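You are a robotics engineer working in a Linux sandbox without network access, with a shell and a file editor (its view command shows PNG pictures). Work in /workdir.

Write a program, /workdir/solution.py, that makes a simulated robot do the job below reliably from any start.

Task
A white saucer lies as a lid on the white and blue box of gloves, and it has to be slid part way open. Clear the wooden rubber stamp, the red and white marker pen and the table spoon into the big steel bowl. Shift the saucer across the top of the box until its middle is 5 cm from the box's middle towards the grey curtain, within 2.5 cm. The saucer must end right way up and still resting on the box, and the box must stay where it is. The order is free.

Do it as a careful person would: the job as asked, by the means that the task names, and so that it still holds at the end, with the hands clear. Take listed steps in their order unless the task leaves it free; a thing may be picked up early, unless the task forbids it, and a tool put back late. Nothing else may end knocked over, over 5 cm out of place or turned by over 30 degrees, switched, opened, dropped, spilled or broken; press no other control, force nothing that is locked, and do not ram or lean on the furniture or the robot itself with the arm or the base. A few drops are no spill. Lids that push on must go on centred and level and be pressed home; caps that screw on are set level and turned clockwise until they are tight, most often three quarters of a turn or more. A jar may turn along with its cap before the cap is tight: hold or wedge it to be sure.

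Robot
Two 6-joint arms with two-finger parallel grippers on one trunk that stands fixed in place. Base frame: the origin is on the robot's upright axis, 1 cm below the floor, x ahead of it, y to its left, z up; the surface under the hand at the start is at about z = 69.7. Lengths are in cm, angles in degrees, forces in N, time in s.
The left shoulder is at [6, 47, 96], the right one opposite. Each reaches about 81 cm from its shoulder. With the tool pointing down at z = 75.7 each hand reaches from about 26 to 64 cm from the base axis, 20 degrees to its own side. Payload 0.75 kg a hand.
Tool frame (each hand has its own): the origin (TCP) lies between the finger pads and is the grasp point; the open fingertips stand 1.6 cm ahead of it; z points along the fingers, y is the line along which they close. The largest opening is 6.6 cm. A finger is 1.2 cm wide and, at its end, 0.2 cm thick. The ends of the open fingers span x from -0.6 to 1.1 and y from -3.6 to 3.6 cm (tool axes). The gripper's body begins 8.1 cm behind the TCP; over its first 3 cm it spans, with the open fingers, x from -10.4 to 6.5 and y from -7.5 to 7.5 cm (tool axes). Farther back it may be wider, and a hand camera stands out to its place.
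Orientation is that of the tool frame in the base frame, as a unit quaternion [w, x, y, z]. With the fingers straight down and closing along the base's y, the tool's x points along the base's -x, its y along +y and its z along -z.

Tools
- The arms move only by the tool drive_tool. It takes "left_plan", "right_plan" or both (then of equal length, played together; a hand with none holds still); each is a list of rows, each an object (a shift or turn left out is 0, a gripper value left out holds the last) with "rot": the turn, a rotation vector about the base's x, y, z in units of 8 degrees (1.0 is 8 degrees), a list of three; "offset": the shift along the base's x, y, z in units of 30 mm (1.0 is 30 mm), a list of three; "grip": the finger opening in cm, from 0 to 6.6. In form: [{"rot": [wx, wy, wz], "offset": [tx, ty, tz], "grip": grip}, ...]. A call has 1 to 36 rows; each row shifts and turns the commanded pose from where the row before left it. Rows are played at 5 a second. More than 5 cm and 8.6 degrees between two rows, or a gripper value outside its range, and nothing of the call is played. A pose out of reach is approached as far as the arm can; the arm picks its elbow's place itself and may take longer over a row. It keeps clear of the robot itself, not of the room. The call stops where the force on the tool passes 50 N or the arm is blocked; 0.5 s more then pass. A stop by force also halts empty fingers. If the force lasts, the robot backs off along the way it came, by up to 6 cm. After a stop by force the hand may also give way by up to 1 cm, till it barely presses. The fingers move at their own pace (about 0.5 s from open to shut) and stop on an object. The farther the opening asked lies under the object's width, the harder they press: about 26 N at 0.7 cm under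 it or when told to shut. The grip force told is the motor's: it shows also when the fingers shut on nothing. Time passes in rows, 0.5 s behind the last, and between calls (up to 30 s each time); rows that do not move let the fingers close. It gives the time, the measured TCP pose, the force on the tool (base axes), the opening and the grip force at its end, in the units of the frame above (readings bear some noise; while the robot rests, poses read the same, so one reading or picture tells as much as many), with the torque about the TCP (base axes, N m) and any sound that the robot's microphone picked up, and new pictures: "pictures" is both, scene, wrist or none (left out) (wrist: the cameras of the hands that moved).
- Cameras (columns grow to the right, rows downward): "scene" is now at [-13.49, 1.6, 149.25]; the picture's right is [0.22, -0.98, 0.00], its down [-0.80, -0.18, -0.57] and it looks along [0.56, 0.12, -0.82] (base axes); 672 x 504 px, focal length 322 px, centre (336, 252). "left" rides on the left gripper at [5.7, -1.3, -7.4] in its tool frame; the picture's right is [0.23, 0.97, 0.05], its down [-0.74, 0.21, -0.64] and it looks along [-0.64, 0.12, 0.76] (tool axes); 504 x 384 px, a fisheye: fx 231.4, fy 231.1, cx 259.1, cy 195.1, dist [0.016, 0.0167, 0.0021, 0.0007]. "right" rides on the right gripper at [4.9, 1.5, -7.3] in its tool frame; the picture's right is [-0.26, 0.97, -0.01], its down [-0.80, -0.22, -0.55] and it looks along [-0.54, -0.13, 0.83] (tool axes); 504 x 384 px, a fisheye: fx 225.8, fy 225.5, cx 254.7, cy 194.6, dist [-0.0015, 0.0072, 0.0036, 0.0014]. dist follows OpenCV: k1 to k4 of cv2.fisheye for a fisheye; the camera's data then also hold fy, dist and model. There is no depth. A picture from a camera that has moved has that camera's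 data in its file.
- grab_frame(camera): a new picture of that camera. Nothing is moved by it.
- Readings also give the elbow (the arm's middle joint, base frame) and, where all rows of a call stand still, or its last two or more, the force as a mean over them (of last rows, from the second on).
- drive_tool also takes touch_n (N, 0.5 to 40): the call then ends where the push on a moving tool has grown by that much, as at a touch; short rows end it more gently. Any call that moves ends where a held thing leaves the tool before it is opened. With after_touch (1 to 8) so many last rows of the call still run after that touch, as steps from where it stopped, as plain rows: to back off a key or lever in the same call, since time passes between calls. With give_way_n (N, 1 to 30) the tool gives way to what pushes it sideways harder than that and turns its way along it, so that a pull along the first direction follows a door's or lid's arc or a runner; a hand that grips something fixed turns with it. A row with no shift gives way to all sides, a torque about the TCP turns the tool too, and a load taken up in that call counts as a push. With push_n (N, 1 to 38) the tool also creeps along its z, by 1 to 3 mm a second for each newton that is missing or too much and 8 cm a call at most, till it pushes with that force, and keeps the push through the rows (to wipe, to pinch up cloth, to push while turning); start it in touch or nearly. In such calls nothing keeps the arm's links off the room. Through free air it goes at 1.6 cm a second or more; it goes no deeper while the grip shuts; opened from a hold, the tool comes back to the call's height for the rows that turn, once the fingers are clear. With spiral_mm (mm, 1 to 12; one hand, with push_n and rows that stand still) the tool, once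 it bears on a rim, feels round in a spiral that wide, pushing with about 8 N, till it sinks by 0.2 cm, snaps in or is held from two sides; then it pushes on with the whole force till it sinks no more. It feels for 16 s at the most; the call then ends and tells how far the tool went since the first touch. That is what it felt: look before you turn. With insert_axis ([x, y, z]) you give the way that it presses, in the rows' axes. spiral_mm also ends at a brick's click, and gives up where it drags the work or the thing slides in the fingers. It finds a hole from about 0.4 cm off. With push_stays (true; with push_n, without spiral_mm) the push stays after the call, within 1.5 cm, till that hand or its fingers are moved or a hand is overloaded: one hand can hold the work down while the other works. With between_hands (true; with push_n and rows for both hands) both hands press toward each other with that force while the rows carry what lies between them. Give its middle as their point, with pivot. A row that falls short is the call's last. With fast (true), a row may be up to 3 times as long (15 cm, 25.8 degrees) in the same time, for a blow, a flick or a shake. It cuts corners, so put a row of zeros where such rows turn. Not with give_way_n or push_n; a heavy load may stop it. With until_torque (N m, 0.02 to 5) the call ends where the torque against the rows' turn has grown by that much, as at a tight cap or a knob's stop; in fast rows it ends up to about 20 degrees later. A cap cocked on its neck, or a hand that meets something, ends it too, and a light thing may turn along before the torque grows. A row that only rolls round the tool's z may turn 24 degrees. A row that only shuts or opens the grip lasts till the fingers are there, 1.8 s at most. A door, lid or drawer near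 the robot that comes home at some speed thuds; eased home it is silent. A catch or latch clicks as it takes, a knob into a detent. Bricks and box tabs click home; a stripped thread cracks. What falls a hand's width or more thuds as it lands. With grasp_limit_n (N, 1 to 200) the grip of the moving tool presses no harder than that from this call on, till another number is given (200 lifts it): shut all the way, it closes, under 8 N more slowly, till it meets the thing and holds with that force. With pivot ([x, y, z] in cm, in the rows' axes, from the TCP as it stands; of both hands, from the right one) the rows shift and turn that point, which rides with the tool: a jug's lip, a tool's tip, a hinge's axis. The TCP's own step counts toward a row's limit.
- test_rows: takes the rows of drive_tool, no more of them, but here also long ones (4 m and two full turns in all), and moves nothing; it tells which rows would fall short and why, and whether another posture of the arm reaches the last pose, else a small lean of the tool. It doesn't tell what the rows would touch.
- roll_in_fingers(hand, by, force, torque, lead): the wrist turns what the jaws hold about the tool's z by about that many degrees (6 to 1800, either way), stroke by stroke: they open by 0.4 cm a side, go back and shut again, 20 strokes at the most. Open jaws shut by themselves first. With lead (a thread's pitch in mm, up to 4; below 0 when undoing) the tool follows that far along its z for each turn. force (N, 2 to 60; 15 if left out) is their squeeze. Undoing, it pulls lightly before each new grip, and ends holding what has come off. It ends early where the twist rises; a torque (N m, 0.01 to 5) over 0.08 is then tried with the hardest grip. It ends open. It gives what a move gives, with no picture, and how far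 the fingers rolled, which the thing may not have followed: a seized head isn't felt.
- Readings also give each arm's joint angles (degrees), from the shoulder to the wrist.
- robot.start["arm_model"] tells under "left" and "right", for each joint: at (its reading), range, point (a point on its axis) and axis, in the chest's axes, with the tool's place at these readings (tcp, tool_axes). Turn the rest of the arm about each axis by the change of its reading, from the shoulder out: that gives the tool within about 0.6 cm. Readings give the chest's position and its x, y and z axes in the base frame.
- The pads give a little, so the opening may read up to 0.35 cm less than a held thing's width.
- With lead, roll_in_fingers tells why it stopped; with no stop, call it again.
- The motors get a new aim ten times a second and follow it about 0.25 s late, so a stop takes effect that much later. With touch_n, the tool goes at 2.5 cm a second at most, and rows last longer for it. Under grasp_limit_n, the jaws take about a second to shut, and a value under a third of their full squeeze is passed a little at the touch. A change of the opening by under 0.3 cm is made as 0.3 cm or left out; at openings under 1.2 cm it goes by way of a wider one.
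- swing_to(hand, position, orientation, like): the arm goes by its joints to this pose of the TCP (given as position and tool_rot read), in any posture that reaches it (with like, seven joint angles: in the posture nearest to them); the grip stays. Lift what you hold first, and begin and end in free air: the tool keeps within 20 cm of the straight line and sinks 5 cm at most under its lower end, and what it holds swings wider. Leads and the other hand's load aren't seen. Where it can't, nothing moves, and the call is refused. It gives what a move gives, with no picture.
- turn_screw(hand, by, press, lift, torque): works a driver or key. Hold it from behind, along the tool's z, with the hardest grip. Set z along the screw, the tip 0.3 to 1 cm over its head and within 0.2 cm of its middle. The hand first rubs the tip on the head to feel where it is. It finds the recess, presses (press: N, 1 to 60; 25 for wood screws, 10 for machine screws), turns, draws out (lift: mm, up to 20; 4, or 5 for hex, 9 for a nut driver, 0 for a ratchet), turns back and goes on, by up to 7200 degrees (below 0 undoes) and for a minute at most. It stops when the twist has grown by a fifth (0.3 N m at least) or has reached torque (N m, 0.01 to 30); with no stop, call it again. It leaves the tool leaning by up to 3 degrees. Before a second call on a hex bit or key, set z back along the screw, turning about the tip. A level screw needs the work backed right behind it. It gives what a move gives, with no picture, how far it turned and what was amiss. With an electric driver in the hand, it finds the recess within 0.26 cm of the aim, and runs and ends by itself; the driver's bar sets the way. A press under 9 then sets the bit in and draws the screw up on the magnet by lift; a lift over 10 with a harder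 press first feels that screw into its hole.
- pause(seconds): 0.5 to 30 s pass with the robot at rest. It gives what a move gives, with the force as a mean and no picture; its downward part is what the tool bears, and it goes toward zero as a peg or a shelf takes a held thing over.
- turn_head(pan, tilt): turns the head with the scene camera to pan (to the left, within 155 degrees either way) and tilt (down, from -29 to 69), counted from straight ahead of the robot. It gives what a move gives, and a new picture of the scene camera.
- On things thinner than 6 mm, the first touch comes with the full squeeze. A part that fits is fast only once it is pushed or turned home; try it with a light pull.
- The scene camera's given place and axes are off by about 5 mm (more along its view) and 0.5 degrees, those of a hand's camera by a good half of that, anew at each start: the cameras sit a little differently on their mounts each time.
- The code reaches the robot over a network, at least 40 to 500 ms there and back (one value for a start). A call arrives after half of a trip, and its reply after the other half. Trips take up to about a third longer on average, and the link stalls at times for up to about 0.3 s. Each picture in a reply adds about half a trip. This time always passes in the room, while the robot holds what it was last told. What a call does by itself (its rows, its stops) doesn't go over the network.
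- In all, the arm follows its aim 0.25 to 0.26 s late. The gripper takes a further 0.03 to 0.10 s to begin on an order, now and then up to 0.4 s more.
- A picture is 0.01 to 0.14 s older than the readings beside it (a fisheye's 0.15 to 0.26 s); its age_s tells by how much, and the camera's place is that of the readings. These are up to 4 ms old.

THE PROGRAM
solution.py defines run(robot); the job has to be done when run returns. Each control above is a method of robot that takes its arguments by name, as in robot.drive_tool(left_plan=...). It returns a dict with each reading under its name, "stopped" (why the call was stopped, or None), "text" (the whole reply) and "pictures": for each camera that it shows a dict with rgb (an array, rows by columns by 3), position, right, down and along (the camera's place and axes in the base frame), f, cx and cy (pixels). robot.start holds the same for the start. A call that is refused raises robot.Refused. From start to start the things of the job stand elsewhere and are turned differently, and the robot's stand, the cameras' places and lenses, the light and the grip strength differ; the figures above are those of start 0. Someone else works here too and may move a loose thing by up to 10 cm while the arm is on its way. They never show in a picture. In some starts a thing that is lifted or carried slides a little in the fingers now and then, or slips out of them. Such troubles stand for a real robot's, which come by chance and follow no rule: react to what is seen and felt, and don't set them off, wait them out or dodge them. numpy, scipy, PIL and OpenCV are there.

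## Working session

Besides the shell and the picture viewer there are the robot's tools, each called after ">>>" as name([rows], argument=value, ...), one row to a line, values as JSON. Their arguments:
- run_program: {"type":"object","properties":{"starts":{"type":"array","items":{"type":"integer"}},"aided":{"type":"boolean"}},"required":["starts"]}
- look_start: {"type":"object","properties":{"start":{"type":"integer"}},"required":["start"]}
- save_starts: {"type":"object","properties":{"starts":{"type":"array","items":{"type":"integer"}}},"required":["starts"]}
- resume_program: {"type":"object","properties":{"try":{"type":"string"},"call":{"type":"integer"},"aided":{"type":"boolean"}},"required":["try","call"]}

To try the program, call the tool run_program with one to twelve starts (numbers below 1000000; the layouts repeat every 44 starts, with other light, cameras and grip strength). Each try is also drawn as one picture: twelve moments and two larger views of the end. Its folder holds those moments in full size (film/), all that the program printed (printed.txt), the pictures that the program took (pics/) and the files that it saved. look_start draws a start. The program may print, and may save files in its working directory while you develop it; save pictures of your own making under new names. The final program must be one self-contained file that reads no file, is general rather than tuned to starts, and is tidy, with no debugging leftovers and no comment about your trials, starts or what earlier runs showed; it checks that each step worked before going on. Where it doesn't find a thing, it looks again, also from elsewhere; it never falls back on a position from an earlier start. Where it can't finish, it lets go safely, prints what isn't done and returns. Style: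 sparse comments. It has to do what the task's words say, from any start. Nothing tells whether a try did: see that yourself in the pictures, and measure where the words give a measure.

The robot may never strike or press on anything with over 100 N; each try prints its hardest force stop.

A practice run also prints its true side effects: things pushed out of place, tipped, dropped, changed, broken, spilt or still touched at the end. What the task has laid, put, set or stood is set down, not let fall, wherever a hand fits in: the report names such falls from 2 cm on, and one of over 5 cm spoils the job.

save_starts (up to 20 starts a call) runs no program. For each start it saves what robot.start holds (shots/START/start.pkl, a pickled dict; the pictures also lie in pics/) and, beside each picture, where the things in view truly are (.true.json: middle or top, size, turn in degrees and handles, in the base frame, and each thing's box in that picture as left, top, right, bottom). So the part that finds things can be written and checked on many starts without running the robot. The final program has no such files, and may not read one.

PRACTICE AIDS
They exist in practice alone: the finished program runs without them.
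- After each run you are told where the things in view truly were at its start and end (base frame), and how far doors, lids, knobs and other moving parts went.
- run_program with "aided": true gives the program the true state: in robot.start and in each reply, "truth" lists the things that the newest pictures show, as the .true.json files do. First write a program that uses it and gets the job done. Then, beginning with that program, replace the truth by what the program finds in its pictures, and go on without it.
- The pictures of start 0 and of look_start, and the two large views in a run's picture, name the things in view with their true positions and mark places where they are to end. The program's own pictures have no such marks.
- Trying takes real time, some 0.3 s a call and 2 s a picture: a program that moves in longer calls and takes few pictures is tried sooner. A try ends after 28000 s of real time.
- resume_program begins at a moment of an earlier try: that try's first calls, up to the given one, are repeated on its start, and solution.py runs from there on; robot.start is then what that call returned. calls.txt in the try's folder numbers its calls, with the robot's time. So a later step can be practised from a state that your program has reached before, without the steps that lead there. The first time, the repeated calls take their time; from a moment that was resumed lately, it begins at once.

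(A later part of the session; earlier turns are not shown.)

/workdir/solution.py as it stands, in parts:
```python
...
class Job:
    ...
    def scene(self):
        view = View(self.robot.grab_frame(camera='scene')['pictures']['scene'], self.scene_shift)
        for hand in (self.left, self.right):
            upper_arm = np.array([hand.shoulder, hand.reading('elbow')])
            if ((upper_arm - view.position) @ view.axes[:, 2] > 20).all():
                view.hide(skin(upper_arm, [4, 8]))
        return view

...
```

>>> run_program(starts=[612,613,614,615,635,638])

```text
start 612: the program ran to its end; ended at 630 s after 256 calls; force stops 0; side effects: none; picture: runs/057_start612/film.png
truly, at the start (base frame, cm): rubber stamp middle [51.5, -12.8, 76.4], turned 5.0 degrees; mixing bowl top [38.1, 11.8, 66.5], turned 5.0 degrees; marker pen middle [59.3, -11.4, 73.0], turned 95.0 degrees; spoon middle [43.1, -13.8, 73.0], turned -74.0 degrees; saucer middle [51.4, -12.1, 73.0], turned 5.0 degrees; box of nitrile gloves middle [51.4, -12.1, 69.1], turned 5.0 degrees; mixed cracker bag middle [46.7, -29.3, 83.6], turned -104.0 degrees; mixed cracker bag middle [50.6, -29.0, 84.1], turned -166.0 degrees; steel mixing bowl middle [38.1, 11.8, 71.9], turned 5.0 degrees; mixed cracker bag middle [52.7, -24.7, 81.6], turned -162.0 degrees; mixed cracker bag middle [50.8, -34.4, 83.6], turned -88.0 degrees; mixed cracker bag middle [45.5, -35.7, 81.5], turned -71.0 degrees; mixed cracker bag middle [46.0, -30.0, 78.3], turned -118.0 degrees; mixed cracker bag middle [47.8, -32.1, 79.1], turned -73.0 degrees; mixed cracker bag middle [51.2, -37.4, 84.5], turned 159.0 degrees; mixed cracker bag middle [57.3, -31.2, 86.4], turned 10.0 degrees
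truly, at the end (base frame, cm): rubber stamp middle [38.6, 14.6, 70.1], turned -180.0 degrees; mixing bowl top [38.1, 11.8, 66.5], turned 5.0 degrees; marker pen middle [51.5, 3.8, 67.0], turned -72.0 degrees; spoon middle [35.8, 12.8, 70.6], turned -19.0 degrees; saucer middle [56.0, -12.8, 73.1], turned 11.0 degrees; box of nitrile gloves middle [51.0, -12.3, 69.1], turned 4.0 degrees; mixed cracker bag middle [51.2, -37.4, 84.4], turned 159.0 degrees; mixed cracker bag middle [45.5, -35.7, 81.5], turned -72.0 degrees; mixed cracker bag middle [46.7, -29.3, 83.6], turned -104.0 degrees; mixed cracker bag middle [50.8, -34.4, 83.6], turned -87.0 degrees; mixed cracker bag middle [50.6, -29.0, 84.1], turned -166.0 degrees; mixed cracker bag middle [50.2, -40.9, 80.3], turned -35.0 degrees; mixed cracker bag middle [47.8, -32.1, 79.1], turned -73.0 degrees; mixed cracker bag middle [57.3, -31.2, 86.4], turned 10.0 degrees; mixed cracker bag middle [55.6, -35.9, 83.4], turned 8.0 degrees; mixed cracker bag middle [46.0, -30.0, 78.3], turned -118.0 degrees
truly, parts that move: sealer timer dial turns from -120 (shut) to 120 (open) degrees: -85.7 at the start, -85.7 to -85.7 on the way, -85.7 at the end; sealer arm turns from -22 (shut) to 0 (open) degrees: -22 at the start, -22 to -22 on the way, -22 at the end
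marker: it is not in the fingers
marker: no hand has room to take it
marker: it is nowhere to be seen
marker: no hand has room to take it
Not done: the marker is not in the bowl.

start 613: the program ran to its end; ended at 407 s after 217 calls; force stops 0; side effects: none; picture: runs/057_start613/film.png
truly, at the start (base frame, cm): rubber stamp middle [32.5, 97.2, 88.3], turned 87.0 degrees; marker pen middle [32.0, 106.3, 84.4], turned 177.0 degrees; spoon middle [30.0, 87.8, 84.2], turned -9.0 degrees; saucer middle [31.6, 97.2, 84.4], turned 87.0 degrees; box of nitrile gloves middle [31.6, 97.2, 79.8], turned 87.0 degrees
truly, at the end (base frame, cm): rubber stamp middle [4.3, 96.4, 81.0], turned 120.0 degrees; marker pen middle [3.3, 93.5, 79.2], turned -56.0 degrees; spoon middle [6.7, 96.9, 82.0], turned 148.0 degrees; saucer middle [32.2, 102.6, 84.4], turned 85.0 degrees; box of nitrile gloves middle [31.6, 97.4, 79.8], turned 87.0 degrees
truly, parts that move: sealer arm turns from -22 (shut) to 0 (open) degrees: -22 at the start, -22 to -22 on the way, -22 at the end; sealer timer dial turns from -120 (shut) to 120 (open) degrees: -85.7 at the start, -85.7 to -85.7 on the way, -85.7 at the end
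Done.

start 614: the program ran to its end; ended at 615 s after 307 calls; force stops 0; side effects: none; picture: runs/057_start614/film.png
truly, at the start (base frame, cm): rubber stamp middle [48.8, -8.4, 78.7], turned -2.0 degrees; mixing bowl top [46.1, 15.5, 68.6], turned -17.0 degrees; marker pen middle [56.8, -8.1, 75.3], turned 88.0 degrees; spoon middle [40.3, -6.4, 75.1], turned -83.0 degrees; saucer middle [48.8, -7.8, 75.3], turned -2.0 degrees; box of nitrile gloves middle [48.8, -7.8, 71.4], turned -2.0 degrees; steel mixing bowl middle [46.1, 15.5, 74.1], turned -17.0 degrees; mixed cracker bag middle [50.4, -27.0, 85.9], turned -112.0 degrees; mixed cracker bag middle [54.4, -27.3, 86.5], turned -173.0 degrees; mixed cracker bag middle [48.5, -33.3, 83.8], turned -79.0 degrees; mixed cracker bag middle [49.7, -27.7, 80.6], turned -125.0 degrees; mixed cracker bag middle [57.1, -23.2, 83.9], turned -169.0 degrees; mixed cracker bag middle [54.0, -32.7, 86.0], turned -95.0 degrees; mixed cracker bag middle [51.3, -30.0, 81.4], turned -80.0 degrees; mixed cracker bag middle [53.9, -35.8, 86.8], turned 151.0 degrees; mixed cracker bag middle [54.7, -32.3, 84.1], turned 150.0 degrees
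truly, at the end (base frame, cm): rubber stamp middle [47.8, 14.3, 72.3], turned -30.0 degrees; mixing bowl top [45.9, 15.6, 68.6], turned -18.0 degrees; marker pen middle [45.5, 17.3, 70.6], turned -133.0 degrees; spoon middle [44.9, 16.3, 72.9], turned 15.0 degrees; saucer middle [54.5, -7.7, 75.3], turned 2.0 degrees; box of nitrile gloves middle [49.6, -7.6, 71.4], turned -3.0 degrees; mixed cracker bag middle [48.5, -33.3, 83.8], turned -79.0 degrees; mixed cracker bag middle [53.9, -35.8, 86.8], turned 151.0 degrees; mixed cracker bag middle [54.0, -32.7, 86.0], turned -95.0 degrees; mixed cracker bag middle [50.4, -27.0, 85.9], turned -112.0 degrees; mixed cracker bag middle [52.5, -39.1, 82.6], turned -43.0 degrees; mixed cracker bag middle [54.4, -27.3, 86.5], turned -173.0 degrees; mixed cracker bag middle [51.3, -30.0, 81.4], turned -80.0 degrees; mixed cracker bag middle [58.5, -40.4, 85.2], turned 59.0 degrees; mixed cracker bag middle [58.5, -34.9, 85.8], turned 1.0 degrees; mixed cracker bag middle [49.7, -27.7, 80.6], turned -125.0 degrees
truly, parts that move: sealer arm turns from -22 (shut) to 0 (open) degrees: -22 at the start, -22 to -22 on the way, -22 at the end; sealer timer dial turns from -120 (shut) to 120 (open) degrees: -85.7 at the start, -85.7 to -85.7 on the way, -85.7 at the end
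Done.

start 615: the program ran to its end; ended at 725 s after 332 calls; force stops 0; side effects: none; picture: runs/057_start615/film.png
truly, at the start (base frame, cm): rubber stamp middle [52.2, -21.1, 87.8], turned 2.0 degrees; mixing bowl top [51.6, 8.1, 76.4], turned -13.0 degrees; marker pen middle [61.2, -19.8, 83.9], turned 92.0 degrees; spoon middle [42.0, -21.1, 83.8], turned 88.0 degrees; saucer middle [52.2, -20.1, 83.9], turned 2.0 degrees; box of nitrile gloves middle [52.2, -20.1, 79.5], turned 2.0 degrees; steel mixing bowl middle [51.6, 8.1, 82.6], turned -13.0 degrees; mixed cracker bag middle [58.8, -39.5, 95.9], turned -108.0 degrees; mixed cracker bag middle [58.0, -40.2, 89.9], turned -121.0 degrees; mixed cracker bag middle [63.3, -39.4, 96.6], turned -170.0 degrees; mixed cracker bag middle [57.1, -46.6, 93.6], turned -75.0 degrees; mixed cracker bag middle [66.0, -34.6, 93.7], turned -166.0 degrees
truly, at the end (base frame, cm): rubber stamp middle [51.5, 10.1, 80.5], turned 79.0 degrees; mixing bowl top [51.6, 8.1, 76.4], turned -13.0 degrees; marker pen middle [50.9, 5.3, 78.7], turned -164.0 degrees; spoon middle [50.3, 7.0, 81.2], turned 95.0 degrees; saucer middle [57.0, -20.2, 83.9], turned -1.0 degrees; box of nitrile gloves middle [52.2, -20.1, 79.5], turned 2.0 degrees; mixed cracker bag middle [57.1, -46.6, 93.6], turned -75.0 degrees; mixed cracker bag middle [58.8, -39.5, 95.9], turned -108.0 degrees; mixed cracker bag middle [58.0, -40.2, 89.9], turned -121.0 degrees; mixed cracker bag middle [63.4, -45.5, 96.1], turned -92.0 degrees; mixed cracker bag middle [60.0, -42.7, 90.8], turned -77.0 degrees; mixed cracker bag middle [63.3, -39.4, 96.6], turned -170.0 degrees; mixed cracker bag middle [63.6, -49.1, 96.9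], turned 155.0 degrees; mixed cracker bag middle [58.3, -48.0, 86.6], turned -82.0 degrees; mixed cracker bag middle [62.1, -52.9, 92.2], turned -39.0 degrees; mixed cracker bag middle [66.0, -34.6, 93.7], turned -166.0 degrees
truly, parts that move: sealer timer dial turns from -120 (shut) to 120 (open) degrees: -85.7 at the start, -85.7 to -85.7 on the way, -85.7 at the end; sealer arm turns from -22 (shut) to 0 (open) degrees: -22 at the start, -22 to -22 on the way, -22 at the end
marker: it is no longer there
Done.

start 635: the program ran to its end; ended at 526 s after 270 calls; force stops 0; side effects: none; picture: runs/057_start635/film.png
truly, at the start (base frame, cm): rubber stamp middle [47.4, -6.7, 77.7], turned -4.0 degrees; mixing bowl top [42.3, 16.8, 67.7], turned -7.0 degrees; marker pen middle [55.3, -6.7, 74.3], turned 86.0 degrees; spoon middle [38.9, -6.4, 74.2], turned -96.0 degrees; saucer middle [47.4, -6.1, 74.3], turned -4.0 degrees; box of nitrile gloves middle [47.4, -6.1, 70.4], turned -4.0 degrees; mixed cracker bag middle [43.8, -23.6, 84.9], turned -114.0 degrees; mixed cracker bag middle [47.8, -24.0, 85.4], turned -175.0 degrees; steel mixing bowl middle [42.3, 16.8, 73.2], turned -7.0 degrees; mixed cracker bag middle [50.6, -20.0, 82.9], turned -171.0 degrees; mixed cracker bag middle [47.1, -29.4, 84.9], turned -96.0 degrees; mixed cracker bag middle [41.6, -29.7, 82.8], turned -81.0 degrees; mixed cracker bag middle [43.1, -24.2, 79.6], turned -127.0 degrees; mixed cracker bag middle [44.6, -26.5, 80.4], turned -82.0 degrees; mixed cracker bag middle [47.0, -32.4, 85.9], turned 150.0 degrees; mixed cracker bag middle [53.6, -24.0, 83.3], turned 13.0 degrees
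truly, at the end (base frame, cm): rubber stamp middle [43.7, 15.7, 71.3], turned -138.0 degrees; mixing bowl top [41.8, 16.8, 67.7], turned -6.0 degrees; marker pen middle [40.2, 18.7, 69.7], turned -170.0 degrees; spoon middle [41.7, 17.7, 71.8], turned -85.0 degrees; saucer middle [52.2, -6.7, 74.3], turned 5.0 degrees; box of nitrile gloves middle [47.5, -6.2, 70.4], turned -4.0 degrees; mixed cracker bag middle [47.0, -32.4, 85.9], turned 150.0 degrees; mixed cracker bag middle [41.6, -29.7, 82.8], turned -81.0 degrees; mixed cracker bag middle [47.1, -29.4, 84.9], turned -96.0 degrees; mixed cracker bag middle [45.5, -35.7, 81.7], turned -44.0 degrees; mixed cracker bag middle [51.5, -37.2, 84.2], turned 56.0 degrees; mixed cracker bag middle [43.8, -23.6, 84.9], turned -114.0 degrees; mixed cracker bag middle [51.6, -31.6, 84.7], turned -1.0 degrees; mixed cracker bag middle [47.8, -24.0, 85.4], turned -175.0 degrees; mixed cracker bag middle [44.6, -26.5, 80.4], turned -82.0 degrees; mixed cracker bag middle [55.1, -31.8, 85.7], turned 139.0 degrees
truly, parts that move: sealer arm turns from -22 (shut) to 0 (open) degrees: -22 at the start, -22 to -22 on the way, -22 at the end; sealer timer dial turns from -120 (shut) to 120 (open) degrees: -85.7 at the start, -85.7 to -85.7 on the way, -85.7 at the end
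Done.

start 638: the program ran to its end; ended at 416 s after 198 calls; force stops 0; side effects: none; picture: runs/057_start638/film.png
truly, at the start (base frame, cm): rubber stamp middle [51.1, -78.8, 88.7], turned -51.0 degrees; marker pen middle [57.4, -85.2, 84.8], turned 39.0 degrees; spoon middle [46.8, -70.5, 84.7], turned 45.0 degrees; saucer middle [51.8, -78.3, 84.8], turned -51.0 degrees; box of nitrile gloves middle [51.8, -78.3, 80.4], turned -51.0 degrees
truly, at the end (base frame, cm): spoon middle [75.0, -64.5, 82.2], turned 58.0 degrees; saucer middle [54.6, -82.5, 84.8], turned -55.0 degrees; box of nitrile gloves middle [51.8, -78.3, 80.4], turned -51.0 degrees; mixed cracker bag middle [43.7, -97.1, 96.8], turned -160.0 degrees; mixed cracker bag middle [38.9, -106.6, 97.8], turned 103.0 degrees; mixed cracker bag middle [42.7, -97.0, 90.8], turned -174.0 degrees; mixed cracker bag middle [36.7, -102.0, 87.5], turned -134.0 degrees; mixed cracker bag middle [46.5, -100.7, 97.3], turned 137.0 degrees; mixed cracker bag middle [43.2, -109.8, 96.6], turned -47.0 degrees; mixed cracker bag middle [39.8, -99.0, 82.1], turned -148.0 degrees
truly, parts that move: sealer arm turns from -22 (shut) to 0 (open) degrees: -22 at the start, -22 to -22 on the way, -22 at the end; sealer timer dial turns from -120 (shut) to 120 (open) degrees: -85.7 at the start, -85.7 to -85.7 on the way, -85.7 at the end
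Done.
```

```bash
cd /workdir && cmp solution.py dev/solution_054.py && echo unchanged && python3 - <<'E'
import glob
from PIL import Image,ImageDraw
a=sorted(glob.glob('/workdir/runs/057_start638/pics/*right.png'))[-3:-1]
b=sorted(glob.glob('/workdir/runs/057_start612/pics/*scene.png'))[-1]
W=Image.new('RGB',(400*3,300))
for i,f in enumerate(a):
    im=Image.open(f).resize((400,300));ImageDraw.Draw(im).text((4,4),'638 '+f.split('/')[-1],fill='yellow');W.paste(im,(400*i,0))
im=Image.open(b).crop((220,150,460,330)).resize((400,300),Image.LANCZOS);ImageDraw.Draw(im).text((4,4),'612 end',fill='yellow');W.paste(im,(800,0))
W.save('/workdir/dev/v638_612.png')
E
```

```text
unchanged
```

View /workdir/dev/v638_612.png

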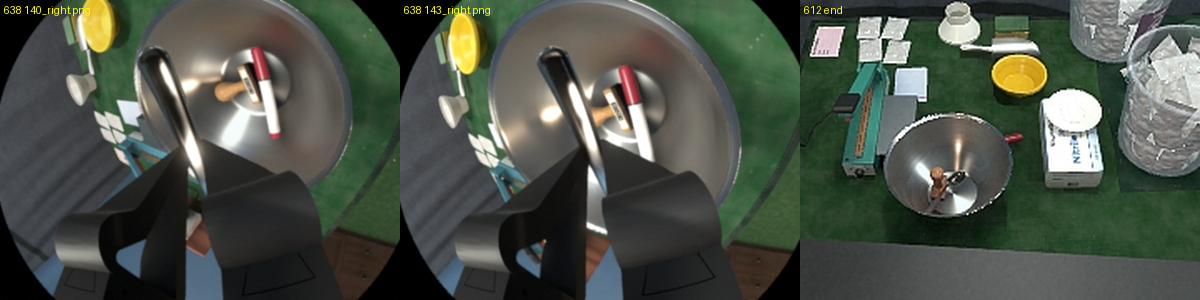

